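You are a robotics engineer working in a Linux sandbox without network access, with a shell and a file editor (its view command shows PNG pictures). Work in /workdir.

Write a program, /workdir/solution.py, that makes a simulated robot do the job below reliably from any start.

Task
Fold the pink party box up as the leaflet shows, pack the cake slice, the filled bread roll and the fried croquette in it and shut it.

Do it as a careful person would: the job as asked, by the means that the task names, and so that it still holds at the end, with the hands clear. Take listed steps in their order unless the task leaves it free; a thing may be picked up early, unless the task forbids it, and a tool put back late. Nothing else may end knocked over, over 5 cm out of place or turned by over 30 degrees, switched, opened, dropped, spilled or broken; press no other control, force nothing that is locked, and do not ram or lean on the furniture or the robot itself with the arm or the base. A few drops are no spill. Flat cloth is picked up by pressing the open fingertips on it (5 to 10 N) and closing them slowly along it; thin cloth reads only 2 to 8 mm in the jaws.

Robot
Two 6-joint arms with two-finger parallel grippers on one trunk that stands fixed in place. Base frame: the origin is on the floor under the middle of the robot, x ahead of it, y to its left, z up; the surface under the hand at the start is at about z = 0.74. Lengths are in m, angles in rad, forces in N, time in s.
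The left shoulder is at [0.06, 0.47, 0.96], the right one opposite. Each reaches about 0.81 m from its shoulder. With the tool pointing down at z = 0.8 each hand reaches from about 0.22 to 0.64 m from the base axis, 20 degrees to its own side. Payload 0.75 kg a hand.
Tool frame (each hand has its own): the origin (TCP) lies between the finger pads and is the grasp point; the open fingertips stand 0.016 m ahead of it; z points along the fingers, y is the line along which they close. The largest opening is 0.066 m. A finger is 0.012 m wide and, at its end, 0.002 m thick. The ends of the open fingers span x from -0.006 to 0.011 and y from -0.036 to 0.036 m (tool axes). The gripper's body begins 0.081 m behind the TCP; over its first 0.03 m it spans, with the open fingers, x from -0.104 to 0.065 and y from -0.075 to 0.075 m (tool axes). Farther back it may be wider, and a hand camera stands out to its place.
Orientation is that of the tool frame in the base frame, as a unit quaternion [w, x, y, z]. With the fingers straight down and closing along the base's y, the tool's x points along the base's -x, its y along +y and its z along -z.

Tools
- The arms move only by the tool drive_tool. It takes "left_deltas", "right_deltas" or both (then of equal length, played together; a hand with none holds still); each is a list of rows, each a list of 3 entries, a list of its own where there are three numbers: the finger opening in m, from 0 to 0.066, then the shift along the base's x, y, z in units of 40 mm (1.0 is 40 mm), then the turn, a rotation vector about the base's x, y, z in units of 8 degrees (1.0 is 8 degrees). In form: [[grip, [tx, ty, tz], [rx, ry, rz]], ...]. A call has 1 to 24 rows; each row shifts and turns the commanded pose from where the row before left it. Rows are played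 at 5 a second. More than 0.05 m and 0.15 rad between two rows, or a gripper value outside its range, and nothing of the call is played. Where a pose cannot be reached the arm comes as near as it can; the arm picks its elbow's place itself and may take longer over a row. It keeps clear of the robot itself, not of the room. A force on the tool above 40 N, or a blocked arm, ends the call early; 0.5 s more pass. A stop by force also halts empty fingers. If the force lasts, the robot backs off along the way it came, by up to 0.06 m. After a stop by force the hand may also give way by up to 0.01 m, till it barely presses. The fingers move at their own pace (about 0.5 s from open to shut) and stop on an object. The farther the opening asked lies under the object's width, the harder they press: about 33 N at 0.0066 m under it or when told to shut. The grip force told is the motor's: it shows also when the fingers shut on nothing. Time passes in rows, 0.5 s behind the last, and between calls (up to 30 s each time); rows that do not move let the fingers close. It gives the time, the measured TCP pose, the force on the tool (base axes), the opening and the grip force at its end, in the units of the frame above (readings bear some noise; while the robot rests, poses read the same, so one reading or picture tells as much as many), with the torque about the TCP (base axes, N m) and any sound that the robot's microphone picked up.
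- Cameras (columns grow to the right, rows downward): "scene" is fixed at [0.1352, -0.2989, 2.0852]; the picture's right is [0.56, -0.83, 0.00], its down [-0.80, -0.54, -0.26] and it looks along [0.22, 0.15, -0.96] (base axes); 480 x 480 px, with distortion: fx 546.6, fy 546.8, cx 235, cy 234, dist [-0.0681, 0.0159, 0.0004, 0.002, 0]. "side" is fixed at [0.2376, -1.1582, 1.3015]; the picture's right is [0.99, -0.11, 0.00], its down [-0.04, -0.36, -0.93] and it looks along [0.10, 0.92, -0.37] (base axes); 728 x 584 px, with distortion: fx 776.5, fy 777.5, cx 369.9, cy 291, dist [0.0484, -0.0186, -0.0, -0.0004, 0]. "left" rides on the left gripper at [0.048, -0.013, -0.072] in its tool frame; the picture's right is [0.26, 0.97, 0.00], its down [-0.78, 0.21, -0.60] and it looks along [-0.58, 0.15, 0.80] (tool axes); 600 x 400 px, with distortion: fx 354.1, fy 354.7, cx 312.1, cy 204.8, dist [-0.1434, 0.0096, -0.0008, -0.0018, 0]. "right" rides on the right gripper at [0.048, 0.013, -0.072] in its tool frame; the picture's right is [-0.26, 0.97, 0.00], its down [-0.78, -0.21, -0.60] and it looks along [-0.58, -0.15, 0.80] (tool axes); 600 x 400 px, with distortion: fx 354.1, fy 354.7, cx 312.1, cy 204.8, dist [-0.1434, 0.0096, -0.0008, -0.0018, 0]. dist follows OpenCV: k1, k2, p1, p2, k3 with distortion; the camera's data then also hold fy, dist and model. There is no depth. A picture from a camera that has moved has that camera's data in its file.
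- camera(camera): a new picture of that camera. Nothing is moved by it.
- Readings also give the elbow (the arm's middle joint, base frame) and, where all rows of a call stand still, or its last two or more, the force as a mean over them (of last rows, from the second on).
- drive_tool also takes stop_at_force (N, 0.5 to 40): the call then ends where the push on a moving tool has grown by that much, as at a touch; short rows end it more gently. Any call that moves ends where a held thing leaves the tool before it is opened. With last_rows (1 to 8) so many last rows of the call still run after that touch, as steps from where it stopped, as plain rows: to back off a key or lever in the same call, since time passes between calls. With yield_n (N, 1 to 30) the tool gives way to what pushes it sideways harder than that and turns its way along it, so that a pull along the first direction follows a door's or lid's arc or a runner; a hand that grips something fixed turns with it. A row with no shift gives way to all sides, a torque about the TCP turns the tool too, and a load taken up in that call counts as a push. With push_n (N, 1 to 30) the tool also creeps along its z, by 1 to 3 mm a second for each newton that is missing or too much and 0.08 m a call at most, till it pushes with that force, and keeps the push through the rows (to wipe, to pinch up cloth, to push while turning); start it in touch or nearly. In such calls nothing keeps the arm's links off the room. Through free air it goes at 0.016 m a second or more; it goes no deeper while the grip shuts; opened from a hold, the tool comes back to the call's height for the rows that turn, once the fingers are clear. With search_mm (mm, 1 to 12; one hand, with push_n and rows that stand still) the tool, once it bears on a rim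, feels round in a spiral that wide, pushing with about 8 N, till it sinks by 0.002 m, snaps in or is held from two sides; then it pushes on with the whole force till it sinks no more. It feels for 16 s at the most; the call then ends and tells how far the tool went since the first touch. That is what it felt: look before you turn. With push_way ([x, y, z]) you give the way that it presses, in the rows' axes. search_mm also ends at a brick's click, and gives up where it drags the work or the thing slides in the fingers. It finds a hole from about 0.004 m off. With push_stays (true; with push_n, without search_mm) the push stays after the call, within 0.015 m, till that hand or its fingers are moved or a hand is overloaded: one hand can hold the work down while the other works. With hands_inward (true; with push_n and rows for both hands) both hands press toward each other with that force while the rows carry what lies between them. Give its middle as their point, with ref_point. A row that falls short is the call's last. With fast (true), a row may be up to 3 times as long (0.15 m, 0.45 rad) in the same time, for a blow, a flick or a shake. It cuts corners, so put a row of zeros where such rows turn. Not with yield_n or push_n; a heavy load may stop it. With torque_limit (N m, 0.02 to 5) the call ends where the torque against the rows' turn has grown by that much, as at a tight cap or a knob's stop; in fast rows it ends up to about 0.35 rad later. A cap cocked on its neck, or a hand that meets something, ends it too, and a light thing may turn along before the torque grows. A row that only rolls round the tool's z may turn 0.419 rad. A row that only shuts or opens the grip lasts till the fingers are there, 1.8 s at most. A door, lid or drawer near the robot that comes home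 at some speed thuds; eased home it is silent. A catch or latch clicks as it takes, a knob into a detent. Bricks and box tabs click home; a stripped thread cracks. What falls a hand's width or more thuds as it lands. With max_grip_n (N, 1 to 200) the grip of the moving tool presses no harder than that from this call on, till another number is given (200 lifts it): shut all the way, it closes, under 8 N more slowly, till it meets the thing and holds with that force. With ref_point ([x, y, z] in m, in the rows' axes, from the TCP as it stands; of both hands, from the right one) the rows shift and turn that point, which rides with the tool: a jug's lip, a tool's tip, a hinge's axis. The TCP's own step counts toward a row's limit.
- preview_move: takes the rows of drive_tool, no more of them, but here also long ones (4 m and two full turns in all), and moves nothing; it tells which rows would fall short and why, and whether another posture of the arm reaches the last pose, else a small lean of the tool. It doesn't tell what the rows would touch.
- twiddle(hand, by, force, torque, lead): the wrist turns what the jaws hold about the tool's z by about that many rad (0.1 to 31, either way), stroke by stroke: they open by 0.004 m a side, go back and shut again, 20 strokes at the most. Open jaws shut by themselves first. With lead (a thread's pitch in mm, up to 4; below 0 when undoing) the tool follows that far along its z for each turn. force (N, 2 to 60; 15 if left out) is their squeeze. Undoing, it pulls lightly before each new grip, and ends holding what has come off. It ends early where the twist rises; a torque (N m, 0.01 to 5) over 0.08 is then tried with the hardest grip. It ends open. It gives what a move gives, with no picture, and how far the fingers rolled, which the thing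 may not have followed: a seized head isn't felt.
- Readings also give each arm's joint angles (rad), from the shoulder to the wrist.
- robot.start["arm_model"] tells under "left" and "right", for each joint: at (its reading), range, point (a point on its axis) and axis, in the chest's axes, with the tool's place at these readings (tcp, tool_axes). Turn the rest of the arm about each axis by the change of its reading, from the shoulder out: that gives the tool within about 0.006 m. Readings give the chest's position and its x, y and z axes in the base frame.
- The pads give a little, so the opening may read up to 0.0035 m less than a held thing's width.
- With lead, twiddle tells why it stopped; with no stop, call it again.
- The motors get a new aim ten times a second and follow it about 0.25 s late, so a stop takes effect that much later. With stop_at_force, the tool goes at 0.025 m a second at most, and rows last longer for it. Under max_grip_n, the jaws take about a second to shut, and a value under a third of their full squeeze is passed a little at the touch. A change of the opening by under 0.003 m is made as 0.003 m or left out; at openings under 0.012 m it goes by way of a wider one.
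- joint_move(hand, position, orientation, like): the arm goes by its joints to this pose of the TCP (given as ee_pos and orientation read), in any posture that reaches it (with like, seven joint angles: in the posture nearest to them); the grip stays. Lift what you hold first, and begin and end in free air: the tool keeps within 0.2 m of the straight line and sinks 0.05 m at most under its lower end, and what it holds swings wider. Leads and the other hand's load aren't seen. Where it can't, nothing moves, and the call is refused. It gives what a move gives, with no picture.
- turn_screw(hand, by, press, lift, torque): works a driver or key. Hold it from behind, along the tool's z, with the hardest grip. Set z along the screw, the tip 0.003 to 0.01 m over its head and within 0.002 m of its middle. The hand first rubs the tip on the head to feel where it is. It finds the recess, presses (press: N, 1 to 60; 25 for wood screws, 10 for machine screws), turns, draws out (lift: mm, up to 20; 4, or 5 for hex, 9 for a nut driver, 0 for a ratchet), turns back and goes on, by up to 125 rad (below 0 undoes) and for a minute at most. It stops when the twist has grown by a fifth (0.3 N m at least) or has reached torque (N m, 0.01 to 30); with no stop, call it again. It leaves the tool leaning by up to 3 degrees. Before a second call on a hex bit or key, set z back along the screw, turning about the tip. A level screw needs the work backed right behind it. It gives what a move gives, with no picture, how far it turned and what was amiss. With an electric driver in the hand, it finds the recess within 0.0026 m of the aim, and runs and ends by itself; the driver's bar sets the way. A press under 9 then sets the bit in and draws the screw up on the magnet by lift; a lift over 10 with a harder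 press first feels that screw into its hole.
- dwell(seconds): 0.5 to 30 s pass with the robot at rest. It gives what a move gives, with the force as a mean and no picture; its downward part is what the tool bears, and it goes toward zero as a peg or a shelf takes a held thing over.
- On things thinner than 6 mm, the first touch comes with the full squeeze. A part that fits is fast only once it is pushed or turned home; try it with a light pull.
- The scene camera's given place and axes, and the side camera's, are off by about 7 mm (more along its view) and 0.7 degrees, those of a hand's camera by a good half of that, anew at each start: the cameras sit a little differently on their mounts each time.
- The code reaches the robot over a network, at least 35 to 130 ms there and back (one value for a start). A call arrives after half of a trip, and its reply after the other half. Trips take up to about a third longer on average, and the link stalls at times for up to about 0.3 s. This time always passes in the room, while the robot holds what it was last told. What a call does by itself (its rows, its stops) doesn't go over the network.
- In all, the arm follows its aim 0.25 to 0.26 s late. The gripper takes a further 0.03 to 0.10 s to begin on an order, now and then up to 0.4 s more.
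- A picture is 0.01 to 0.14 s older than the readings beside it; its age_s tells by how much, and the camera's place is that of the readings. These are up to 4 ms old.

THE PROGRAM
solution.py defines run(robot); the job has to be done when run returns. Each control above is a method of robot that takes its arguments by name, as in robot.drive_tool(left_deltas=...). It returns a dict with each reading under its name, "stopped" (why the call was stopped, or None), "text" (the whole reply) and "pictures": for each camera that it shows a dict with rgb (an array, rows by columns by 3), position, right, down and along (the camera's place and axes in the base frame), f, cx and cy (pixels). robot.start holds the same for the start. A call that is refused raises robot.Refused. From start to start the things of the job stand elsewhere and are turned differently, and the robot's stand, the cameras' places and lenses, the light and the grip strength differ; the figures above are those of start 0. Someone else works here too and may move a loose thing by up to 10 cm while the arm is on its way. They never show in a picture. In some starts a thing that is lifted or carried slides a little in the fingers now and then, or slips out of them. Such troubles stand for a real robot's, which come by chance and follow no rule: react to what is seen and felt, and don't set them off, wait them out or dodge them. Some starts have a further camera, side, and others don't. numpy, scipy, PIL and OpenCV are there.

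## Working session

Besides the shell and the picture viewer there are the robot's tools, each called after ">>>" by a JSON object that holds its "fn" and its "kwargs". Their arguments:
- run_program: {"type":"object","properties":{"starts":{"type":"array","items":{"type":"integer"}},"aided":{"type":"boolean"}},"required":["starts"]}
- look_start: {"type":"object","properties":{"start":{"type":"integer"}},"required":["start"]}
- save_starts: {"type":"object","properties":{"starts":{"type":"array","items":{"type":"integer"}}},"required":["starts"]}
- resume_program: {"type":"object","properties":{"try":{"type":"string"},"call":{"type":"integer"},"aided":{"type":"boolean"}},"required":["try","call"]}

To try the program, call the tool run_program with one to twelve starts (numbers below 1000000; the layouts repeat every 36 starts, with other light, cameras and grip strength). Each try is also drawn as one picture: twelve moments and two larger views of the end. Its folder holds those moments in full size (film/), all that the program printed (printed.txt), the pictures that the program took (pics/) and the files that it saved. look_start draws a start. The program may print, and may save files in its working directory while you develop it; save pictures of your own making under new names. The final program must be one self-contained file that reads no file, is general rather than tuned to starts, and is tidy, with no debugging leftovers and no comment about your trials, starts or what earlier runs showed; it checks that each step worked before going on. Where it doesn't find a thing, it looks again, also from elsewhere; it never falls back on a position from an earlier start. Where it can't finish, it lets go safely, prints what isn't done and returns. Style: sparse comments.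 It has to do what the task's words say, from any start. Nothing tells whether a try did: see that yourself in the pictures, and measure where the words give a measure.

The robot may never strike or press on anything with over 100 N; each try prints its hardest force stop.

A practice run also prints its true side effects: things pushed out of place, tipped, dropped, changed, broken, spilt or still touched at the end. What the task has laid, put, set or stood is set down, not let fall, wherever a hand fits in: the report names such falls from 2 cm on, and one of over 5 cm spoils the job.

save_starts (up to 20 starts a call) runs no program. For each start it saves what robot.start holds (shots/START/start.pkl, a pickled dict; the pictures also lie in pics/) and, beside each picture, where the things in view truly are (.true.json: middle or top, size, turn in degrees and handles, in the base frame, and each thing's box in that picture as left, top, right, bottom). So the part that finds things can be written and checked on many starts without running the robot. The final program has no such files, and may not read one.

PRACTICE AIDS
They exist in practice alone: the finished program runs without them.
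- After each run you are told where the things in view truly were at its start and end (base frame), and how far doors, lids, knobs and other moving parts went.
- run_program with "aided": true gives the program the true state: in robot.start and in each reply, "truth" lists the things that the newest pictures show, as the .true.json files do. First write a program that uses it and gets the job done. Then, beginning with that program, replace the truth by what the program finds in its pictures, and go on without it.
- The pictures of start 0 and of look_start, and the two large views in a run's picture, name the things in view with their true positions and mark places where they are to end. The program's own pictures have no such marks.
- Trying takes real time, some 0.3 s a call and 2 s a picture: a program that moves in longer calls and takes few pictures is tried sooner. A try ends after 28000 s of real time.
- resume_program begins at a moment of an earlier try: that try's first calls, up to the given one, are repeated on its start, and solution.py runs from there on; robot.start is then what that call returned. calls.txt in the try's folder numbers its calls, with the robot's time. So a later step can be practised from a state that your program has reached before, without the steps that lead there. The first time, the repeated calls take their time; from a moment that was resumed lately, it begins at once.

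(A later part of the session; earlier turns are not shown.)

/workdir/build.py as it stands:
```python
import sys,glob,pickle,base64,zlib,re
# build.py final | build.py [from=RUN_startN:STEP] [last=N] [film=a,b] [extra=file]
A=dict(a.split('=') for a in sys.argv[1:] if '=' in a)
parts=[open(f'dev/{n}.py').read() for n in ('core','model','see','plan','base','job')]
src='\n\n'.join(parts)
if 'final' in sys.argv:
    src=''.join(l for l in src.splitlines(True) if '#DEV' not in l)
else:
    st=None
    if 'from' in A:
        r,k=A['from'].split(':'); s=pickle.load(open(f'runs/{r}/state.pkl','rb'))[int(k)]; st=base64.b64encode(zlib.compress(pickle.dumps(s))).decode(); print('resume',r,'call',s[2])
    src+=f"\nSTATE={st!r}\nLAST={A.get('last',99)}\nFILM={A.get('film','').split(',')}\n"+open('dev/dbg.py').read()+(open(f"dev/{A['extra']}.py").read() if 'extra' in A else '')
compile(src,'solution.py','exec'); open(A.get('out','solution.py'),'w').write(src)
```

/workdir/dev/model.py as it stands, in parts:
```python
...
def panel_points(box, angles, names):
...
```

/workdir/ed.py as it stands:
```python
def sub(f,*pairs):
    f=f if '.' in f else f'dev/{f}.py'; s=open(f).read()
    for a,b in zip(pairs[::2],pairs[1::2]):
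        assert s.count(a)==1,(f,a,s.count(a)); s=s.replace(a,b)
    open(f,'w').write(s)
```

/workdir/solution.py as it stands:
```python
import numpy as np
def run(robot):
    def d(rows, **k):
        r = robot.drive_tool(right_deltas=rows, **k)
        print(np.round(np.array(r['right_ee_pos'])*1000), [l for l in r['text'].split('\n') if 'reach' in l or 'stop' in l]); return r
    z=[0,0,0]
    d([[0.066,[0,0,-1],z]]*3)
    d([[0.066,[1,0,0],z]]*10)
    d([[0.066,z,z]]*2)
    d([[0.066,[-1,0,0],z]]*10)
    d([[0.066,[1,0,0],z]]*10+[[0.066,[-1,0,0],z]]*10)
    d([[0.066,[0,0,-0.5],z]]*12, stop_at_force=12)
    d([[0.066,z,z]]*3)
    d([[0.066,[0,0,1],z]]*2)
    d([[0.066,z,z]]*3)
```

```bash
cd /workdir && cat dev/see.py
```

```text
CREASES = list(PANELS)[1:]


def outline_samples(spacing=6):
    """Points along every panel's outline: its number, the point, and the way out of the panel there."""
    rows = []
    for number, (_, _, _, outline) in enumerate(PANELS.values()):
        corners = np.array(outline, float)
        sense = np.sign(cv2.contourArea(corners.astype(np.float32), True))
        for a, b in zip(corners, np.roll(corners, -1, 0)):
            n, (dx, dy) = int(np.linalg.norm(b - a) / spacing), unit(b - a)
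            rows += [(number, *(a + (b - a) * (i + 0.5) / n), 0, dy * sense, -dx * sense, 0) for i in range(n)]
    rows = np.array(rows)
    return rows[:, 0].astype(int), rows[:, 1:4], rows[:, 4:]


PANEL_OF, EDGE_POINTS, EDGE_OUT = outline_samples()


def sample(image, pixels):
    pixels = pixels.astype(np.float32)
    return cv2.remap(image, pixels[..., 0], pixels[..., 1], cv2.INTER_LINEAR, borderMode=cv2.BORDER_REPLICATE)


class Picture:
    def __init__(self, data, arm=None):
        self.name, self.arm = arm.name if arm else 'scene', arm
        self.rgb = cv2.GaussianBlur(data['rgb'].astype(np.float32), (0, 0), 0.7) + 4
        self.size = np.array(self.rgb.shape[1::-1])
        self.balance(np.ones(3))
        self.K = np.array([[data['f'], 0, data['cx']], [0, data.get('fy', data['f']), data['cy']], [0, 0, 1]])
        self.dist = np.array(data.get('dist', np.zeros(5)), float)
        self.mount = np.array(data['position']) * 1000, frame(np.array(data['along']), np.array(data['down']))
        if arm:
            self.q = arm.q - arm.offset
            p, R, _ = arm.kin.forward(self.q)
            self.mount = R.T @ (self.mount[0] - p), R.T @ self.mount[1]

    def balance(self, white):
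        r, g, b = (self.rgb / white.astype(np.float32)).transpose(2, 0, 1)
        self.light = (r + g + b) / 3
        self.yellow = ((r + g) / 2 - b) / self.light
        self.pink = (r + 1.7 * b - 2.7 * g) / self.light - 0.6 * np.maximum(self.yellow - 0.15, 0)
        self.light /= np.percentile(self.light, 85)

    def table_colour(self):
        _, pixels, seen = self.plan(0, (420, 50), (110, 500), 5)
        bright = seen & (sample(self.light, pixels) > 0.6) & (sample(self.yellow, pixels) < 0.45)
        pink = sample(self.pink, pixels)[bright]
        return np.median(sample(self.rgb, pixels)[bright][pink <= np.percentile(pink, 25)], 0)

    def place(self, error, offset=None):
        """Put the camera where it truly is, given the errors of its mount and of the arm's joints."""
        p, R = self.arm.kin.forward(self.q + offset)[:2] if self.arm else (np.zeros(3), np.eye(3))
        self.p, self.R = p + R @ (self.mount[0] + error[:3]), R @ turn(error[3:]) @ self.mount[1]

    def project(self, points):
        local = (points - self.p) @ self.R
        xy = local[..., :2] / np.maximum(local[..., 2:], 1)
        xy /= np.maximum(1, np.linalg.norm(xy, axis=-1, keepdims=True) / 1.5)
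        x, y = xy[..., 0], xy[..., 1]
        k1, k2, p1, p2, k3 = self.dist
        r = x * x + y * y
        radial = 1 + r * (k1 + r * (k2 + r * k3))
        return np.stack([x * radial + 2 * p1 * x * y + p2 * (r + 2 * x * x),
                         y * radial + p1 * (r + 2 * y * y) + 2 * p2 * x * y], -1) * self.K[[0, 1], [0, 1]] + self.K[:2, 2]

    def shows(self, pixels):
        return ((pixels > 4) & (pixels < self.size - 5)).all(-1)

    def plan(self, height, centre, half, step):
        """A level grid of points, with the pixels that show them and whether these lie in the picture."""
        axes = [c + np.arange(-h, h + 1e-3, step) for c, h in zip(centre, half)]
        grid = np.stack(np.meshgrid(*axes, [TABLE + height], indexing='ij'), -1)[:, :, 0]
        pixels = self.project(grid)
        return grid, pixels, self.shows(pixels)

    def edges(self, pixels, normals, reach):
        """How far out along each normal the card ends against the table, and whether it does so clearly."""
        steps = np.arange(-reach - 5, reach + 6)
        line = pixels[:, None] + normals[:, None] * steps[:, None]
        pink, light = sample(self.pink, line), sample(self.light, line)

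        def part(values, *offsets):
            return np.mean([values[:, 5 + k:len(steps) - 5 + k] for k in offsets], 0)

        drop = part(pink, -3, -2, -1) - part(pink, 1, 2, 3)
        good = (drop > 0.17) & (part(pink, -3, -2) > 0.15) & (np.minimum(part(light, 3, 4), part(light, 5)) > 0.45)
        good &= self.shows(line[:, 5:-5])
        best = np.argmax(good * drop * (1 - 0.5 * np.abs(steps[5:-5]) / reach), 1)
        slope = np.maximum(-np.diff(np.take_along_axis(pink, best[:, None] + np.arange(2, 9), 1)), 0) ** 2 + 1e-9
        return steps[5 + best] + slope @ np.arange(-2.5, 3) / slope.sum(1), good[np.arange(len(best)), best]


class Estimate:
    """The blank's pose and fold angles with the errors of the cameras and joints, in one Kalman filter."""
    BOX, FOLDS = np.arange(3), np.arange(3, 18)
    CAMERA = {'scene': np.arange(18, 24), 'left': np.arange(24, 30), 'right': np.arange(30, 36)}
    OFFSET = {'left': np.arange(36, 42), 'right': np.arange(42, 48)}
    DELTA = np.r_[np.full(18, 0.1), np.tile([0.1] * 3 + [1e-4] * 3, 3), np.full(12, 1e-4)]

    def __init__(self):
        self.x = np.zeros(48)
        self.P = np.diag(np.r_[500, 500, 90, [0.3] * 15, 7, 7, 12, [0.7 * D] * 3, ([3.5, 3.5, 6] + [0.4 * D] * 3) * 2,
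                               np.array([1.5, 1, 1, 3.5, 2, 3] * 2) * D] ** 2)

    @property
    def box(self):
        return Pose(*self.x[self.BOX])

    @property
    def angles(self):
        return dict(zip(CREASES, self.x[self.FOLDS]))

    def put(self, index, values, spread):
        self.x[index] = values
        self.P[index], self.P[:, index] = 0, 0
        self.loosen(index, spread)

    def loosen(self, index, spread):
        self.P[index, index] += np.square(spread)

    def fold(self, angles, spread=8):
        self.put(self.FOLDS[[CREASES.index(name) for name in angles]], list(angles.values()), spread)

    def place(self, picture, x=None):
        x = self.x if x is None else x
        picture.place(x[self.CAMERA[picture.name]], x[self.OFFSET[picture.name]] if picture.arm else None)
        return picture

    def frames(self, x):
        box = Pose(*x[self.BOX])
        R, t = map(np.array, zip(*panel_frames(dict(zip(CREASES, x[self.FOLDS]))).values()))
        return box.R @ R, t @ box.R.T + box.c

    def silhouette(self, picture, x):
        """The mask of the card's faces, and the outline samples on its rim: number, point, normal and pixels per mm."""
        R, t = self.frames(x)
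        inside = np.einsum('ni,ni->n', R[:, :, 2], self.place(picture, x).p - t) > 1.5
        local, R, t = EDGE_POINTS + Z * 3 * inside[PANEL_OF, None], R[PANEL_OF], t[PANEL_OF]
        points = np.einsum('nij,nj->ni', R, local) + t
        pixels = picture.project(points)
        mask = np.zeros(picture.size[::-1], np.uint8)
        for number in range(len(PANELS)):
            cv2.fillPoly(mask, [np.round(pixels[PANEL_OF == number] * 8).astype(np.int32)], 1, shift=3)
        out, along = (picture.project(points + np.einsum('nij,nj->ni', R, way)) - pixels for way in (EDGE_OUT, np.cross(Z, EDGE_OUT)))
        normals = along[:, ::-1] * [1, -1] / (np.linalg.norm(along, axis=1, keepdims=True) + 1e-9)
        normals *= np.sign(np.sum(normals * out, 1, keepdims=True))
        scale = picture.K[0, 0] / np.linalg.norm(points - picture.p, axis=1)
        steps = np.c_[-2 - scale, -4 - scale, 2 + 2 * scale, 3 + 4 * scale, 4 + 7 * scale]
        cover = sample(mask, pixels[:, None] + normals[:, None] * steps[..., None])
        rim = np.nonzero(picture.shows(pixels) & (cover == [1, 1, 0, 0, 0]).all(1))[0]
        return mask, rim, local[rim], normals[rim], scale[rim]

    def fit(self, picture):
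        """Fit the card's rim to the picture, if it fits. Gives how many rim samples agree and how many don't."""
        x, prior, reach = self.x, np.linalg.inv(self.P), None
        active = np.r_[self.BOX, self.FOLDS, self.CAMERA[picture.name], self.OFFSET.get(picture.name, self.BOX[:0])]
        while reach is None or reach > 2:
            _, rim, local, normals, scale = self.silhouette(picture, x)
            if len(rim) < 8:
                return 0, 0

            def pixels(x):
                R, t = self.frames(x)
                return self.place(picture, x).project(np.einsum('nij,nj->ni', R[PANEL_OF[rim]], local) + t[PANEL_OF[rim]])

            now, J = pixels(x), np.zeros((len(rim), len(x)))
            for i in active:
                J[:, i] = np.sum((pixels(x + np.eye(len(x))[i] * self.DELTA[i]) - now) * normals, 1) / self.DELTA[i]
            reach = reach * 0.6 if reach else min(4 + 2.5 * np.percentile(np.sum(J @ self.P * J, 1), 85) ** 0.5, 70)
            miss, found = picture.edges(now, normals, max(int(reach), 3))
            noise, rest = 0.4 + 0.5 * scale, miss
            for k in (3, 2, 1.5, 1, 1):
                weights = found / (3 * noise + reach / 3) ** 2 / (1 + (rest / (noise + reach / 4) / k) ** 2) ** 2
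                P = np.linalg.inv(prior + J.T * weights @ J)
                new = self.x + P @ (J.T * weights) @ (miss + J @ (x - self.x))
                rest = miss - J @ (new - x)
            x = new
        across = pixels(x)[:, None] + normals[:, None] * np.outer(3 + 2 * noise, (-1, 1))[..., None]
        pink, light = sample(picture.pink, across).T, sample(picture.light, across).T
        agree = found & (np.abs(rest) < 2.5 * noise)
        differ = ~agree & ((pink[0] < 0.12) & (light[0] > 0.62) | (pink[1] > 0.2) & (light[1] > 0.4))
        self.debug = pixels(x), agree, differ, (x - self.x) @ prior @ (x - self.x)  #DEV
        agree, differ, surprise = agree.sum(), differ.sum(), (x - self.x) @ prior @ (x - self.x)
        if agree < 12 + 1.5 * differ or surprise > 60:
            return 0, differ + agree * (surprise > 60)
        self.x, self.P = x, (P + P.T) / 2
        return agree, differ

    def measure(self, pictures, name):
        """Swing a panel to where its free edges lie on edges in the pictures, also against other card."""
        (_, point, out, _), number = PANELS[name], list(PANELS).index(name)
        free = (PANEL_OF == number) & ((EDGE_POINTS[:, :2] - point) @ out > 12) & ((np.abs(EDGE_POINTS[:, 0]) > 90) | (name == 'flap'))
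        angles, box = np.arange(-60, 131, 3), self.box
        frames = [panel_frames({**self.angles, name: a})[name] for a in angles]
        points, ahead = (np.array([(EDGE_POINTS[free] + Z * 1.5 + way) @ R.T + t for R, t in frames]) @ box.R.T + box.c
                         for way in (0, np.cross(Z, EDGE_OUT[free])))
        score = 0.05 * (np.abs(angles - self.angles[name]) < 20)
        for picture in map(self.place, pictures):
            pixels = picture.project(points)
            along = picture.project(ahead) - pixels
            reach = 1 + 2 * picture.K[0, 0] / np.linalg.norm(points - picture.p, axis=2, keepdims=True)
            across = along[..., ::-1] * [1, -1] / (np.linalg.norm(along, axis=2, keepdims=True) + 1e-9) * reach
            light = np.array([sample(picture.light, pixels + across * k) for k in np.linspace(-1, 1, 7)])
            contrast = np.minimum(np.ptp(np.log(light), axis=0) / 0.18, 1) * (light.min(0) > 0.3) * picture.shows(pixels)
            score += contrast.mean(1) / len(pictures)
        best = angles[score > score.max() - 0.03].mean()
        self.scores[name] = round(best), round(score.max(), 2), round(score[np.abs(angles - best) > 20].max(), 2)  #DEV
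        if score.max() > max(0.55, 0.12 + score[np.abs(angles - best) > 20].max()):
            self.fold({name: best}, 3)

    scores = {}  #DEV

    def search(self, picture, yaws):
        """The pose at which the card's shape best covers what is pink, found in a plan view at 4 mm a pixel."""
        grid, pixels, seen = self.place(picture).plan(3, (450, 100), (600, 800), 4)
        votes = np.where(sample(picture.pink, pixels) > 0.17, 1.0, -1.0 * (sample(picture.light, pixels) > 0.6)) * seen
        i, j, found = 135, 200, []
        for yaw in yaws:
            shape = sample(self.silhouette(picture, np.r_[grid[i, j, :2], yaw, self.x[3:]])[0], pixels[i - 80:i + 81, j - 80:j + 81])
            score = cv2.matchTemplate(votes.astype(np.float32), shape.astype(np.float32), cv2.TM_CCORR) / shape.sum()
            found.append((score.max(), *grid[80:-80, 80:-80].reshape(-1, 3)[score.argmax(), :2], yaw))
        return max(found)


def blobs(mask, joined=None):
    count, labels = cv2.connectedComponents((mask if joined is None else joined).astype(np.uint8))
    return [mask & (labels == i) for i in range(1, count)]


def grown(mask, radius):
    return cv2.distanceTransform((~mask).astype(np.uint8), cv2.DIST_L2, 5) <= radius


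def square(size):
    return np.ones((int(size), int(size)), np.uint8)


class Table:
    """The table's near and right edges and the leaflet that stands on it, from a scene picture."""

    def __init__(self, picture, blank):
        grid, pixels, seen = picture.plan(0, (550, 0), (400, 700), 4)
        x, y = grid[:, 0, 0], grid[0, :, 1]
        pink, light, yellow = (sample(channel, pixels) for channel in (picture.pink, picture.light, picture.yellow))
        top = seen & (light > 0.55) & (np.abs(yellow) < 0.15)
        self.near = x[(top[:, (y > -300) & (y < 400)].mean(1) < 0.25) & (x < 400)].max(initial=x[0])
        self.right = y[(top[(x > self.near + 20) & (x < 650)].mean(0) < 0.2) & (y < -250)].max(initial=y[0])
        prints = seen & (pink > 0.15) & ~grown(sample(blank, pixels) > 0, 5) & (grid[..., 0] > self.near + 200) & (grid[..., 1] > self.right + 40)
        prints = cv2.erode(prints.astype(np.uint8), square(3)) > 0
        if prints.sum() < 100:
            raise Trouble('the leaflet is not in view')
        self.leaflet = ConvexHull(grid[max(blobs(prints, grown(prints, 11)), key=np.sum)][:, :2]).equations

    def room(self, points):
        """How far these points stay from the leaflet, which leans back and reaches beyond its drawings."""
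        back = np.maximum(-self.leaflet[:, 0], 0) * 0.5 * (points[:, 2:] - TABLE)
        return (points[:, :2] @ self.leaflet[:, :2].T + self.leaflet[:, 2] + back).max(1).min() - 35


class Food:
    SIZES = {'cake slice': (54, 42, 28, 1), 'bread roll': (51, 51, 28, 25), 'croquette': (58, 24, 21, 9)}  # with the corner radius

    def __init__(self, kind, centre, axis):
        self.kind, self.centre, self.axis = kind, np.r_[centre[:2], TABLE], axis
        self.length, self.width, self.height, corner = self.SIZES[kind]
        half = np.array([self.length, self.width]) / 2
        flat = np.stack(np.meshgrid(*np.linspace(-half, half, 9).T), -1).reshape(-1, 2)
        core = np.clip(flat, corner - half, half - corner)
        flat = core + (flat - core) / np.maximum(np.linalg.norm(flat - core, axis=1, keepdims=True) / corner, 1)
        self.points = self.centre + flat @ [axis, np.cross(Z, axis)] + Z * (self.height - min(corner, 6))

    def gap(self, points):
        return np.linalg.norm(self.points[:, None, :2] - points[:, :2], axis=2).min(initial=999)


def patch_shape(points, smear=np.zeros(3)):
    """A patch's middle, long axis, length and width, less the smear of its height in a slanted view."""
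    values, vectors = np.linalg.eigh((np.cov(points.T) - np.outer(smear, smear) / 16)[:2, :2])
    return points.mean(0), np.r_[vectors[:, 1], 0], *(4 * np.sqrt(np.maximum(values[::-1], 1)))


def find_cake(picture, table, *window):
    """By the row of three blue dots on its icing."""
    grid, pixels, seen = picture.plan(30, *window)
    step, turns = window[-1], np.array([rot(Z, a) for a in range(0, 180, 6)])
    blue = np.where(sample(picture.light, pixels) > 0.5, -sample(picture.yellow, pixels), -1).astype(np.float32)
    seen &= (grid[..., 0] > table.near) & (grid[..., 1] > table.right)
    spots = np.argwhere(seen & (blue > 0.04) & (cv2.morphologyEx(blue, cv2.MORPH_TOPHAT, square(16 / step)) > 0.02))[:30000]
    if not len(spots):
        return []
    pattern = np.array([(x, y, 0) for y in (0, -12, 12) for x in (-15, 0, 15)]) @ turns.transpose(0, 2, 1)
    values = sample(blue, (spots[:, None] + pattern[..., :2].reshape(-1, 2) / step)[..., ::-1]).reshape(-1, len(turns), 9)
    score = (values[..., :3].min(2) - np.maximum(values[..., 3:].max(2), 0)) * (values.min(2) > -0.3)
    spot, way = np.unravel_index(score.argmax(), score.shape)
    if score.max() < 0.025:
        return []
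    near = (np.abs((grid - grid[tuple(spots[spot])]) @ turns[way])[..., :2] < (24, 11)).all(2)
    dots = near & (blue > values[spot, way, :3].min() - score.max() / 2)
    return [Food('cake slice', *patch_shape(grid[dots])[:2])]


def find_foods(picture, table, centre=(480, -30), half=(300, 600), step=2):
    """The foods in view; the roll and the croquette show as a round and a long orange patch."""
    cake = find_cake(picture, table, centre, half, step)
    grid, pixels, seen = picture.plan(14, centre, half, step)
    seen &= (grid[..., 0] > table.near) & (grid[..., 1] > table.right)
    mask = seen & (sample(picture.yellow, pixels) > 0.45) & (sample(picture.light, pixels) > 0.25)
    foods = list(cake)
    for patch in blobs(cv2.morphologyEx(mask.astype(np.uint8), cv2.MORPH_OPEN, square(10 / step)) > 0):
        ray = grid[patch].mean(0) - picture.p
        middle, axis, length, width = patch_shape(grid[patch], 24 * ray / ray[2])
        if 42 < length < 75 and width > 17 and all(f.gap(middle[None]) > 10 for f in cake):
            foods.append(Food('bread roll', middle, X) if width > 38 else Food('croquette', middle, axis))
    return foods
```

```bash
cd /workdir && cat dev/dbg.py && cat sim.py && cat rp.py && cat ed.py && cat mont.py && cat r1.py r2.py
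```

```text
import pickle, base64, sys, zlib, time, traceback
np.set_printoptions(precision=1,suppress=True,linewidth=200)
NAMES={'front':'front wall','top':'wall top','inner':'inner wall','back':'back wall','lid':'lid','flap':'lid flap'}
for s_,n_ in((-1,'left'),(1,'right')):
    NAMES.update({('side',s_):n_+' side',('wing',s_):n_+' lid wing',('ear',s_,1):n_+' back ear',('ear',s_,-1):n_+' front ear'})
SHORT={k:''.join(w[0] for w in v.split()) if v!='lid' else 'lid' for k,v in NAMES.items()}
class Spy:
    def __init__(s,robot): s.robot=robot; s.n=0; s.T={}; s.cur={}; s.Refused=robot.Refused; s.last=None; s.side=False
    def note(s,r):
        s.n+=1; s.cur={t['name'].replace('pink party box ','').replace('pink party ',''):t for t in r.get('truth',[])}; s.T.update(s.cur); s.last=r; return r
    def camera(s,**k): return s.note(s.robot.camera(**k))
    def drive_tool(s,**k):
        try: r=s.note(s.robot.drive_tool(**k))
        except s.Refused: s.n+=1; raise
        extra=[l for l in r['text'].split('\n') if l and not l.startswith(('time','left_','right_','chest','left joints','right joints'))]
        extra=[l for l in extra if not l.startswith('stops so far')]
        if extra: print(f'#{s.n} !!',*extra)
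        return r
class Dev(Job):
    shown={}; saved=[]
    def truth(s):
        T=s.robot.cur; o=''
        for k,n in NAMES.items():
            if n in T and abs(s.shown.get(n,0)-T[n]['now'])>=2: s.shown[n]=T[n]['now']; o+=f" {SHORT[k]}={T[n]['now']:.0f}"
        if 'box' in T:
            b=T['box']; t=f" box={b['centre'][0]*1000:.0f},{b['centre'][1]*1000:.0f},{b['yaw']:.0f}"+(f" t{b['tilt']}" if b['tilt'] else '')
            if t!=s.shown.get('box'): o+=t; s.shown['box']=t
        return o
    def go(s,ways,**k):
        f=sys._getframe(1); name=f.f_code.co_name
        goal={a:next((w[0] for w in way[::-1] if w[0] is not None),a.aim()[0]) for a,way in ways.items()}
        super().go(ways,**k)
        if name!='travel':
            print(f"  #{s.robot.n} {name}",*[f"{a.name[0]}:e={np.round(a.tip-goal[a]).astype(int)} F={np.round(s.robot.last[a.name+'_wrist_force']).astype(int)} g={a.width:.0f}" for a in ways],'|'+s.truth())
            if name in FILM and s.robot.side: s.robot.camera(camera='side')
    moves=[]
    def drive(s,rows,**k):
        super().drive(rows,**k); f=sys._getframe(1); L=f.f_locals
        if L['part'][-1]==len(L['rows'][L['a']])-1:
            for a in rows: s.moves.append(dict(n=s.robot.n,arm=a.name,by=sys._getframe(3).f_code.co_name,free=L['free'],hold=L['hold'],aim=a.aim_q.copy(),q=a.q.copy(),slack=a.slack.copy(),F=a.friction.copy(),push=a.push.copy(),bias=a.bias.copy(),last=np.array([r[1] for r in rows[a][-3:]])*40,J=a.kin.forward(a.q)[2]))
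    def picture(s,arm=None):
        p=super().picture(arm); p.n=s.robot.n; return p
    def explain(s,pictures,shift):
        before=copy.deepcopy((s.estimate,s.outcomes)); r=super().explain(pictures,shift); T=s.robot.T; b=s.box
        s.saved.append(dict(before=before,shift=shift,pics=[(p.n,p.name,getattr(p,'q',None)) for p in pictures],T=copy.deepcopy(T),white=s.white,by=sys._getframe(1).f_code.co_name))
        o=f"#{s.robot.n} {sys._getframe(1).f_code.co_name} "+' '.join(f'{a}/{d}' for _,a,d,_ in s.fits)+f" at {b.c[0]:.0f},{b.c[1]:.0f},{b.yaw:.0f}"
        if 'box' in T: o+=f" err {np.r_[b.c[:2]-np.array(T['box']['centre'][:2])*1000,wrap(b.yaw-T['box']['yaw'])]}"
        for k,v in s.angles.items():
            t=T.get(NAMES[k],{}).get('now')
            if k not in LEAVES and (any(k in x for x in before[1]) or t is not None and abs(t-v)>8): o+=f" {SHORT[k]}~{v:.0f}"+(f"({t:.0f})" if t is not None else '')
        print(o,'|'+s.truth()); return r
    def inspect(s,*a):
        Estimate.scores.clear(); super().inspect(*a); T=s.robot.T
        if Estimate.scores: print('  leaves',*[f"{SHORT[k]}={v[0]}({T.get(NAMES[k],{}).get('now',999):.0f})"+(f'?{v[1]}/{v[2]}' if v[1]<0.7 or v[1]-v[2]<0.2 else '') for k,v in Estimate.scores.items()])
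    def calibrate(s):
        super().calibrate(); E=s.estimate
        print('cal',*[f'{n} mount {E.x[E.CAMERA[n]][:3]}+-{np.sqrt(E.P.diagonal()[E.CAMERA[n]][:3])} dq {E.x[E.OFFSET[n]]/D}' for n in E.OFFSET])
    def food(s,f):
        t=[v for n,v in s.robot.T.items() if f.kind in n]
        return f"{f.kind[:4]} {f.centre[:2].round()}"+(f" err {f.centre[:2]-np.array(t[0]['centre'][:2])*1000} {(np.arctan2(f.axis[1],f.axis[0])/D-t[0]['yaw']+90)%180-90:.0f} t{t[0]['tilt']}" if t else '')
    def find_foods(s):
        super().find_foods(); print('table',s.table.near,s.table.right,'foods',*map(s.food,s.foods.values()))
    def carry(s,kind,*a):
        super().carry(kind,*a); print('carried',s.food(s.foods[kind]),'in box axes',((s.foods[kind].centre-s.box.c)@s.box.R)[:2])
    def note(s,what,pose,margin,hands):
        if what=='carry': print('grasp',s.food(s.foods[pose.kind]))
        print(what,np.round(np.r_[pose.c[:2],pose.yaw]) if isinstance(pose,Pose) else pose and pose.centre[:2].round(),f'm={margin:.0f}',
              *[f"{o.arm.name[0]}:{o.margin:.0f}({o.why}) c={o.cost:.0f} z={o.R[:2,2].round(1)} b={-o.R[:2,0].round(1)} {getattr(o,'spot',o.line)}" for o in hands if o])
def run(robot):
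    spy=Spy(robot); first=0; real=sys.stdout; sys.stdout=open('log.txt','w')
    if STATE:
        d,first,spy.n,spy.T,spy.side=pickle.loads(zlib.decompress(base64.b64decode(STATE))); job=Dev.__new__(Dev); thaw(job,d); job.robot=spy
    else:
        job=Dev(spy,robot.start); spy.side='side' in robot.start['pictures']
    steps=job.steps(); states={}
    try:
        for i in range(first,min(len(steps),LAST)):
            states[i]=(freeze(job),i,spy.n,copy.deepcopy(spy.T),spy.side); print(f'=== step {i} {steps[i][0]} from call {spy.n} cpu {time.process_time():.0f}')
            if not job.see_through(*steps[i][1:]): print('NOT DONE',steps[i][0]); break
        else:
            states[i+1]=(freeze(job),i+1,spy.n,copy.deepcopy(spy.T),spy.side); print('DONE at call',spy.n)
    except Exception: traceback.print_exc(file=sys.stdout); print('CRASH')
    pickle.dump(states,open('state.pkl','wb')); pickle.dump(job.moves,open('moves.pkl','wb')); sys.stdout.close(); sys.stdout=real; step=''; L=open('log.txt').read().split('\n'); out=[]
    for l in L:
        if l.startswith('==='): step=l.split()[2]
        elif l.startswith(('trying','while','NOT','DONE')): out.append(step+' '+l[:70])
        elif l=='CRASH': out+=L[L.index(l)-4:L.index(l)]
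    print('\n'.join(out[:4]+out[4:][-4:]),'cpu',round(time.process_time()))
    for r in job.saved: r['before']=(r['before'][0].x,r['before'][0].P,r['before'][1])
    pickle.dump((job.saved,{k:robot.start[k] for k in robot.start if k not in('pictures',)}),open('looks.pkl','wb'))
def freeze(j):
    def d(o): return {k:v for k,v in o.__dict__.items() if k not in('kin','debug')}
    return copy.deepcopy(dict(job={k:v for k,v in j.__dict__.items() if k in('clicks','white','outcomes','locked')},arms=[(d(a),d(a.kin)) for a in j.arms],est=d(j.estimate),table=j.table and d(j.table),foods={k:d(f) for k,f in j.foods.items()}))
def thaw(j,s):
    def mk(c,d): o=c.__new__(c); o.__dict__.update(d); return o
    j.__dict__.update(s['job']); j.arms=j.left,j.right=[mk(Arm,dict(a,kin=mk(Kinematics,k))) for a,k in s['arms']]
    j.estimate=mk(Estimate,s['est']); j.table=s['table'] and mk(Table,s['table']); j.foods={k:mk(Food,f) for k,f in s['foods'].items()}
# offline planning check: perfect arms, true box pose, no physics
import sys,pickle,json,glob,os,time
os.system('python3 build.py out=/tmp/s%d.py'%os.getpid()); exec(open('/tmp/s%d.py'%os.getpid()).read())
class Fake(Dev):
    def __init__(s,k):
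        st=pickle.load(open(f'shots/{k}/start.pkl','rb')); Job.__init__(s,Spy(type('R',(),{'Refused':KeyError})),st); s.T={}; s.rows=0; s.drags=0; s.seen=set()
        for f in glob.glob(f'shots/{k}/pics/*.true.json'):
            for t in json.load(open(f))['things']: s.T[t['name']]=t
        E=s.estimate; sc=E.place(Picture(st['pictures']['scene'])); sc.balance(sc.table_colour()); b=s.T['pink party box']; tb=np.r_[np.array(b['centre'][:2])*1000,b['yaw']]
        E.put(E.BOX,E.search(sc,tb[2]+np.arange(-4,5,2))[1:],(12,12,3)); E.fit(sc); mask=E.silhouette(sc,E.x)[0]; sc.p[:2]+=tb[:2]-E.x[:2]; s.table=Table(sc,mask); E.put(E.BOX,tb,1)
        for kind in Food.SIZES:
            t=[v for n,v in s.T.items() if kind in n][0]; s.foods[kind]=Food(kind,np.array(t['centre'])*1000,heading(t['yaw']))
        for a in s.arms:
            def row(p,R,g,f,a=a,old=a.row):
                r=old(p,R,g,f); a.trace.append((p,R,g,a.aim_q.copy())); return r
            a.row=row
    def drive(s,rows,**k):
        for a in s.arms: a.q=a.aim_q.copy(); a.tip,a.R=a.aim(); a.width=a.grip or s.holding
        s.clicks+=1; s.rows+=len(list(rows.values())[0])+3
    holding=0
    def go(s,ways,**k):
        for a in s.arms: a.trace=[]
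        Job.go(s,ways,**k); name=sys._getframe(1).f_code.co_name; o={}
        if name=='travel': name='travel<'+sys._getframe(3).f_code.co_name
        n=max(len(a.trace) for a in s.arms); things=s.things(s.box)
        for i in range(n):
            H=[Hand(*(a.trace[i][:3] if a.trace else (*a.aim(),a.grip))) for a in s.arms]
            m={'hands':min(H[0].gap(H[1].points),H[1].gap(H[0].points))-10}
            for a,h in zip(s.arms,H):
                if a.trace:
                    q=a.trace[i][3]; c=a.name[0]
                    m.update({c+'leaf':s.table.room(h.points),c+'plat':np.maximum(h.points[:,0]-184,h.points[:,2]-833).min()-10,c+'reach':600-a.kin.reach(h.p,h.R),c+'lim':np.min([q-a.kin.range[:,0],a.kin.range[:,1]-q])/D-2.5,c+'wrist':q[4]/D-4,c+'tab':h.body[:,2].min()-TABLE-3})
                    if name.startswith('travel') and i>4: m[c+'things']=h.gap(things)
            for kk,v in m.items():
                if v<o.get(kk,0): o[kk]=round(v,1)
        if o: print('   !',name,*[f'{a}={b}' for a,b in o.items()])
    def picture(s,arm=None): return None
    def explain(s,p,shift): s.estimate.fold(s.outcomes[0]); s.outcomes=[{}]; return 100,0
    def carry(s,kind,options,h,bp):
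        global find_foods
        seq=[s.foods[kind]]; o=ranked(options(seq[0]))[:1]
        if o: seq.append(o[0].place); s.holding=o[0].width
        find_foods=lambda *a:[seq.pop(0)]
        try: Job.carry(s,kind,options,h,bp)
        finally: s.holding=0
    def find_foods(s): pass
    Estimate.measure=lambda *a:None
    def note(s,what,pose,margin,hands):
        s.drags+=what=='drag'
        if VERBOSE or margin<(0 if what=='carry' else 8): Dev.note(s,what,pose,margin,hands) if what!='carry' else print('carry',pose.kind,round(margin),hands[0].why,round(hands[0].cost))
VERBOSE='-v' in sys.argv
for k in [int(a) for a in sys.argv[1:] if a.isdigit()]:
    j=Fake(k); t0=time.time(); print(f'--- {k} near {j.table.near:.0f} right {j.table.right:.0f}'); j.inspect()
    for name,act,done in j.steps():
        if VERBOSE: print('==',name,round(time.time()-t0))
        if not j.see_through(act,done): print('NOT DONE',name); break
    print(f'--- {k}: drags {j.drags} robot {j.rows/5:.0f}s cpu {time.time()-t0:.0f}s',flush=True)
# replay helpers for saved looks
import sys,pickle,json,glob,os,time
os.system('python3 build.py out=/tmp/r%d.py'%os.getpid()); exec(open('/tmp/r%d.py'%os.getpid()).read())
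def load(run):
    run=glob.glob(f'runs/{run}*')[0]; saved,st=pickle.load(open(run+'/looks.pkl','rb'))
    k=run.split('start')[1]
    if 'arm_model' not in st: st={**pickle.load(open(f'shots/{k}/start.pkl','rb')),**st}
    j=Dev(Spy(type('R',(),{'Refused':KeyError})),st); j.run=run
    files=sorted((f for f in glob.glob(run+'/pics/*.png') if not os.path.basename(f).startswith('000')),key=lambda f:int(os.path.basename(f).split('_')[0]))
    calls=[int(l.split()[0]) for l in open(run+'/calls.txt') if 'camera' in l]; j.files=dict(zip(calls[::-1],files[::-1])); return j,saved
def pics(j,r):
    out=[]
    for n,name,q in r['pics']:
        f=j.files[n]; assert name in f; d=json.load(open(f[:-3]+'json')); d['rgb']=cv2.imread(f)[...,::-1]
        arm={'left':j.left,'right':j.right}.get(name)
        if arm: arm.q,arm.offset=q,np.zeros(6)
        p=Picture(d,arm); p.balance(r['white'][name]); p.n=n; out.append(p)
    return out
def before(j,r):
    j.estimate=Estimate(); j.estimate.x,j.estimate.P,j.outcomes=copy.deepcopy(r['before'])
def true_angles(r): return {k:r['T'][n]['now'] for k,n in NAMES.items() if n in r['T']}
def draw(E,pic,k=1,crop=True,W=520,wire=False):
    im=cv2.resize(np.clip(pic.rgb[...,::-1],0,255).astype(np.uint8),None,fx=k,fy=k,interpolation=cv2.INTER_CUBIC)
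    R,t=E.frames(E.x); px=E.place(pic).project(np.einsum('nij,nj->ni',R[PANEL_OF],EDGE_POINTS)+t[PANEL_OF])
    if wire:
        for p in px: cv2.circle(im,tuple(np.round(((p+0.5)*k-0.5)*8).astype(int)),5,(0,0,0),-1,cv2.LINE_AA,3)
    if hasattr(E,'debug') and not wire:
        for p,a,l in zip(*E.debug[:3]):
            cv2.circle(im,tuple(np.round(((p+0.5)*k-0.5)*8).astype(int)),10,(0,200,0) if a else (0,0,255) if l else (255,128,0),-1,cv2.LINE_AA,3)
    if crop:
        a=np.clip(px.min(0)-15,0,pic.size-20).astype(int)*k; b=np.clip(px.max(0)+15,20,pic.size).astype(int)*k; im=im[a[1]:b[1],a[0]:b[0]]
    s=W/max(im.shape[1],im.shape[0]*1.2); im=cv2.resize(im,None,fx=s,fy=s,interpolation=cv2.INTER_AREA if s<1 else cv2.INTER_CUBIC)
    cv2.putText(im,f'{pic.n}',(4,16),0,0.55,(0,255,255),2); return im
def sheet(ims,cols,out='v/a.png'):
    W=max(i.shape[1] for i in ims); rows=[]
    for i in range(0,len(ims),cols):
        r=ims[i:i+cols]; H=max(x.shape[0] for x in r)
        rows.append(np.hstack([np.pad(x,((0,H-x.shape[0]),(0,W-x.shape[1]),(0,0))) for x in r]+[np.zeros((H,W,3),np.uint8)]*(cols-len(r))))
    if os.path.exists(out): os.remove(out)
    cv2.imwrite(out,np.vstack(rows))
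def look(saved,n): return [r for r in saved if r['pics'][-1][0]==n][0]
def sub(f,*pairs):
    f=f if '.' in f else f'dev/{f}.py'; s=open(f).read()
    for a,b in zip(pairs[::2],pairs[1::2]):
        assert s.count(a)==1,(f,a,s.count(a)); s=s.replace(a,b)
    open(f,'w').write(s)
import sys,glob,cv2,numpy as np,os
# usage: mont.py run cols scale name[:x0,y0,x1,y1] ...
run=sorted(glob.glob('runs/*'))[-1] if sys.argv[1]=='last' else (glob.glob(f'runs/{sys.argv[1]}_*') or glob.glob(f'runs/{sys.argv[1]}'))[0]
if os.path.exists("v/a.png"): os.remove("v/a.png")
cols=int(sys.argv[2]); W=int(sys.argv[3]); ims=[]
for a in sys.argv[4:]:
    n,_,c=a.partition(':')
    for f in sorted(glob.glob(f'{run}/pics/{n}.png') or glob.glob(f'{run}/{n}.png')):
        im=cv2.imread(f)
        if c: x0,y0,x1,y1=map(int,c.split(',')); im=im[y0:y1,x0:x1]
        im=cv2.resize(im,(W,int(W*im.shape[0]/im.shape[1])),interpolation=cv2.INTER_CUBIC if W>im.shape[1] else cv2.INTER_AREA)
        cv2.putText(im,os.path.basename(f)[:-4],(4,16),0,0.55,(0,255,255),2); ims.append(im)
rows=[]
for i in range(0,len(ims),cols):
    r=ims[i:i+cols]; H=max(x.shape[0] for x in r)
    r=[np.pad(x,((0,H-x.shape[0]),(0,0),(0,0))) for x in r]+[np.zeros((H,W,3),np.uint8)]*(cols-len(r))
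    rows.append(np.hstack(r))
cv2.imwrite('v/a.png',np.vstack(rows))
exec(open('rp.py').read())
j,saved=load(sys.argv[1]); r=look(saved,int(sys.argv[2])); P=pics(j,r); ims=[]
for h in map(int,sys.argv[3].split(',')):
    before(j,r); E=j.estimate; E.loosen(E.BOX,(r['shift'],r['shift'],r['shift']/3)); E.loosen(E.FOLDS,np.where(np.abs(E.x[E.FOLDS])>5,r['shift']/2,0)); E.fold(j.outcomes[h])
    for p in P: print(h,p.name,E.fit(p)); ims.append(draw(E,p,2))
sheet(ims,len(P))
exec(open('rp.py').read())
j,saved=load(sys.argv[1])
for r in saved:
    if r['by']!='inspect': continue
    P=pics(j,r); before(j,r); T=true_angles(r); j.robot.T=r['T']; it=iter(P); j.picture=lambda *a:next(it); j.move=j.lookout=lambda *a:None
    if len(j.outcomes)==4 and list(j.outcomes[0])[0][0]=='ear': j.outcomes=j.outcomes[::3]
    j.robot.n=P[-1].n; j.inspect(r['shift'])
```

View /workdir/start0/pics/000_scene.png

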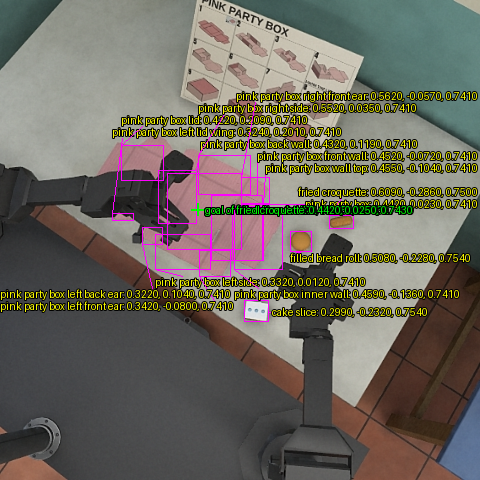

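```bash
cd /workdir && export OMP_NUM_THREADS=1 && python3 - <<'E'
from ed import sub
sub('base','''        things, now = self.things(box, worked), panel_points(box, self.angles, worked)
        last = np.vstack([things, panel_points(box, {**self.angles, **states[-1]}, worked[1:] if worked[0][0] == 'side' == list(states[-1])[0][0] else [])])
        swept = np.vstack([things] + [panel_points(box, {**self.angles, **angles}, worked) for angles in states])
''','''        riders = [name for name in states[-1] if name not in worked]
        things, now = self.things(box, worked + riders), panel_points(box, self.angles, worked + riders)
        last = np.vstack([things, panel_points(box, {**self.angles, **states[-1]}, riders)])
        swept = np.vstack([things] + [panel_points(box, {**self.angles, **angles}, worked + riders) for angles in states])
''')
sub('job',"[side, *ears], [{side: 135}","[side], [{side: 135}")
E
(timeout 560 python3 sim.py 0 4 > /tmp/a.txt 2>&1 &  timeout 560 python3 sim.py 34 3 > /tmp/b.txt 2>&1; wait); cat /tmp/a.txt /tmp/b.txt
```

```text
--- 0 near 234 right -556
plan [398.  60.   2.] m=8 r:9(j7) c=3 z=[0.5 0.2] b=[-0.9  0.2] 0 l:8(things) c=6 z=[-0.2 -0.5] b=[0.1 0.8] 0
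plan [398.  60.   2.] m=7 r:8(things) c=2 z=[0.3 0. ] b=[-0.9 -0. ] 0 l:7(things) c=8 z=[ 0.1 -0.5] b=[0.8 0.5] 0
drag [ 408. -125.    2.] m=2 r:10(things) c=3 z=[0.2 0.3] b=[ 1. -0.] [ 0 15  3]
   ! fold_over hands=-0.1
   ! fold_over hands=-0.1
drag [385.  10.   0.] m=5 l:5(j7) c=4 z=[ 0.2 -0.2] b=[1. 0.] [  0 165   3] r:10(things) c=3 z=[0.2 0.3] b=[ 1. -0.] [ 0 15  3]
   ! carry rlim=-0.8
   ! carry rlim=-0.8
   ! carry rlim=-0.8
   ! carry rlim=-0.8
carry croquette 0 things 2
--- 0: drags 5 robot 640s cpu 61s
--- 4 near 186 right -452
   ! carry rlim=-0.8
   ! carry rlim=-0.8
   ! carry rlim=-0.8
   ! carry rlim=-0.7
plan [398.  60.   2.] m=8 r:9(j7) c=3 z=[0.5 0.2] b=[-0.9  0.2] 0 l:8(things) c=6 z=[-0.2 -0.5] b=[0.1 0.8] 0
plan [398.  60.   2.] m=7 r:8(things) c=2 z=[0.3 0. ] b=[-0.9 -0. ] 0 l:7(things) c=8 z=[ 0.1 -0.5] b=[0.8 0.5] 0
drag [ 408. -125.    2.] m=2 r:10(things) c=3 z=[0.2 0.3] b=[ 1. -0.] [ 0 15  3]
   ! fold_over hands=-0.1
   ! fold_over hands=-0.1
drag [385.  10.   0.] m=5 l:5(j7) c=4 z=[ 0.2 -0.2] b=[1. 0.] [  0 165   3] r:10(things) c=3 z=[0.2 0.3] b=[ 1. -0.] [ 0 15  3]
carry croquette 0 things 2
   ! carry rlim=-0.8
   ! carry rlim=-0.8
   ! carry rlim=-0.8
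   ! carry rlim=-0.8
--- 4: drags 5 robot 663s cpu 64s
--- 34 near 190 right -608
   ! carry rlim=-0.8
   ! carry rlim=-0.5
   ! carry rlim=-0.5
   ! carry rlim=-0.5
drag [340. 135.  12.] m=-6 r:13(j7) c=3 z=[0.2 0.3] b=[ 1.  -0.2] [  0 -30   3]
drag [418.  60.  12.] m=8 l:8(j7) c=3 z=[ 0.2 -0.3] b=[1. 0.] [  0 -30   3] r:19(j7) c=6 z=[0.2 0.3] b=[ 1. -0.] [   0 -165    3]
plan [398.  60.   2.] m=8 r:9(j7) c=3 z=[0.5 0.2] b=[-0.9  0.2] 0 l:8(things) c=6 z=[-0.2 -0.5] b=[0.1 0.8] 0
plan [398.  60.   2.] m=7 r:8(reach) c=1 z=[0.2 0. ] b=[-1. -0.] 0 l:7(things) c=8 z=[ 0.1 -0.5] b=[0.8 0.5] 0
drag [ 388. -125.   12.] m=4 l:4(j7) c=4 z=[ 0.2 -0.3] b=[ 1.  -0.1] [  0 165   3] r:11(things) c=3 z=[0.2 0.3] b=[ 1.  -0.1] [ 0 15  3]
   ! fold_over hands=-0.1
   ! fold_over hands=-0.1
drag [385.  10.   0.] m=5 l:5(j7) c=4 z=[ 0.2 -0.2] b=[1. 0.] [  0 165   3] r:10(things) c=3 z=[0.2 0.3] b=[ 1. -0.] [ 0 15  3]
   ! carry rlim=-0.8
   ! carry rlim=-0.8
   ! carry rlim=-0.8
   ! carry rlim=-0.8
carry croquette 0 things 2
--- 34: drags 7 robot 674s cpu 85s
--- 3 near 182 right -500
drag [308. 221. 160.] m=-9 l:6(j7) c=4 z=[ 0.3 -0.2] b=[1. 0.] [-105    0    3]
drag [339. 193. 115.] m=-inf l:9(j7) c=4 z=[ 0.3 -0.1] b=[0.9 0.4] [-105    0    3]
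drag [341. 152.  70.] m=-inf l:13(j7) c=4 z=[ 0.3 -0.2] b=[0.9 0.4] [-105    0    3]
drag [313. 121.  25.] m=1 l:9(j7) c=3 z=[ 0.3 -0.2] b=[0.9 0.4] [  0 -30   3]
plan [398.  60.   2.] m=8 r:9(j7) c=3 z=[0.5 0.2] b=[-0.9  0.2] 0 l:8(things) c=6 z=[-0.2 -0.5] b=[0.1 0.8] 0
plan [398.  60.   2.] m=7 r:8(things) c=2 z=[0.3 0. ] b=[-0.9 -0. ] 0 l:7(things) c=8 z=[ 0.1 -0.5] b=[0.8 0.5] 0
drag [ 388. -125.    2.] m=2 r:11(things) c=3 z=[0.2 0.3] b=[ 1. -0.] [ 0 15  3]
   ! fold_over hands=-0.1
   ! fold_over hands=-0.1
drag [385.  10.   0.] m=5 l:5(j7) c=4 z=[ 0.2 -0.2] b=[1. 0.] [  0 165   3] r:10(things) c=3 z=[0.2 0.3] b=[ 1. -0.] [ 0 15  3]
carry croquette 0 things 2
   ! carry rlim=-0.8
   ! carry rlim=-0.8
   ! carry rlim=-0.8
   ! carry rlim=-0.8
--- 3: drags 9 robot 718s cpu 73s
```

```bash
cd /workdir && python3 build.py
```

```text
(no output)
```

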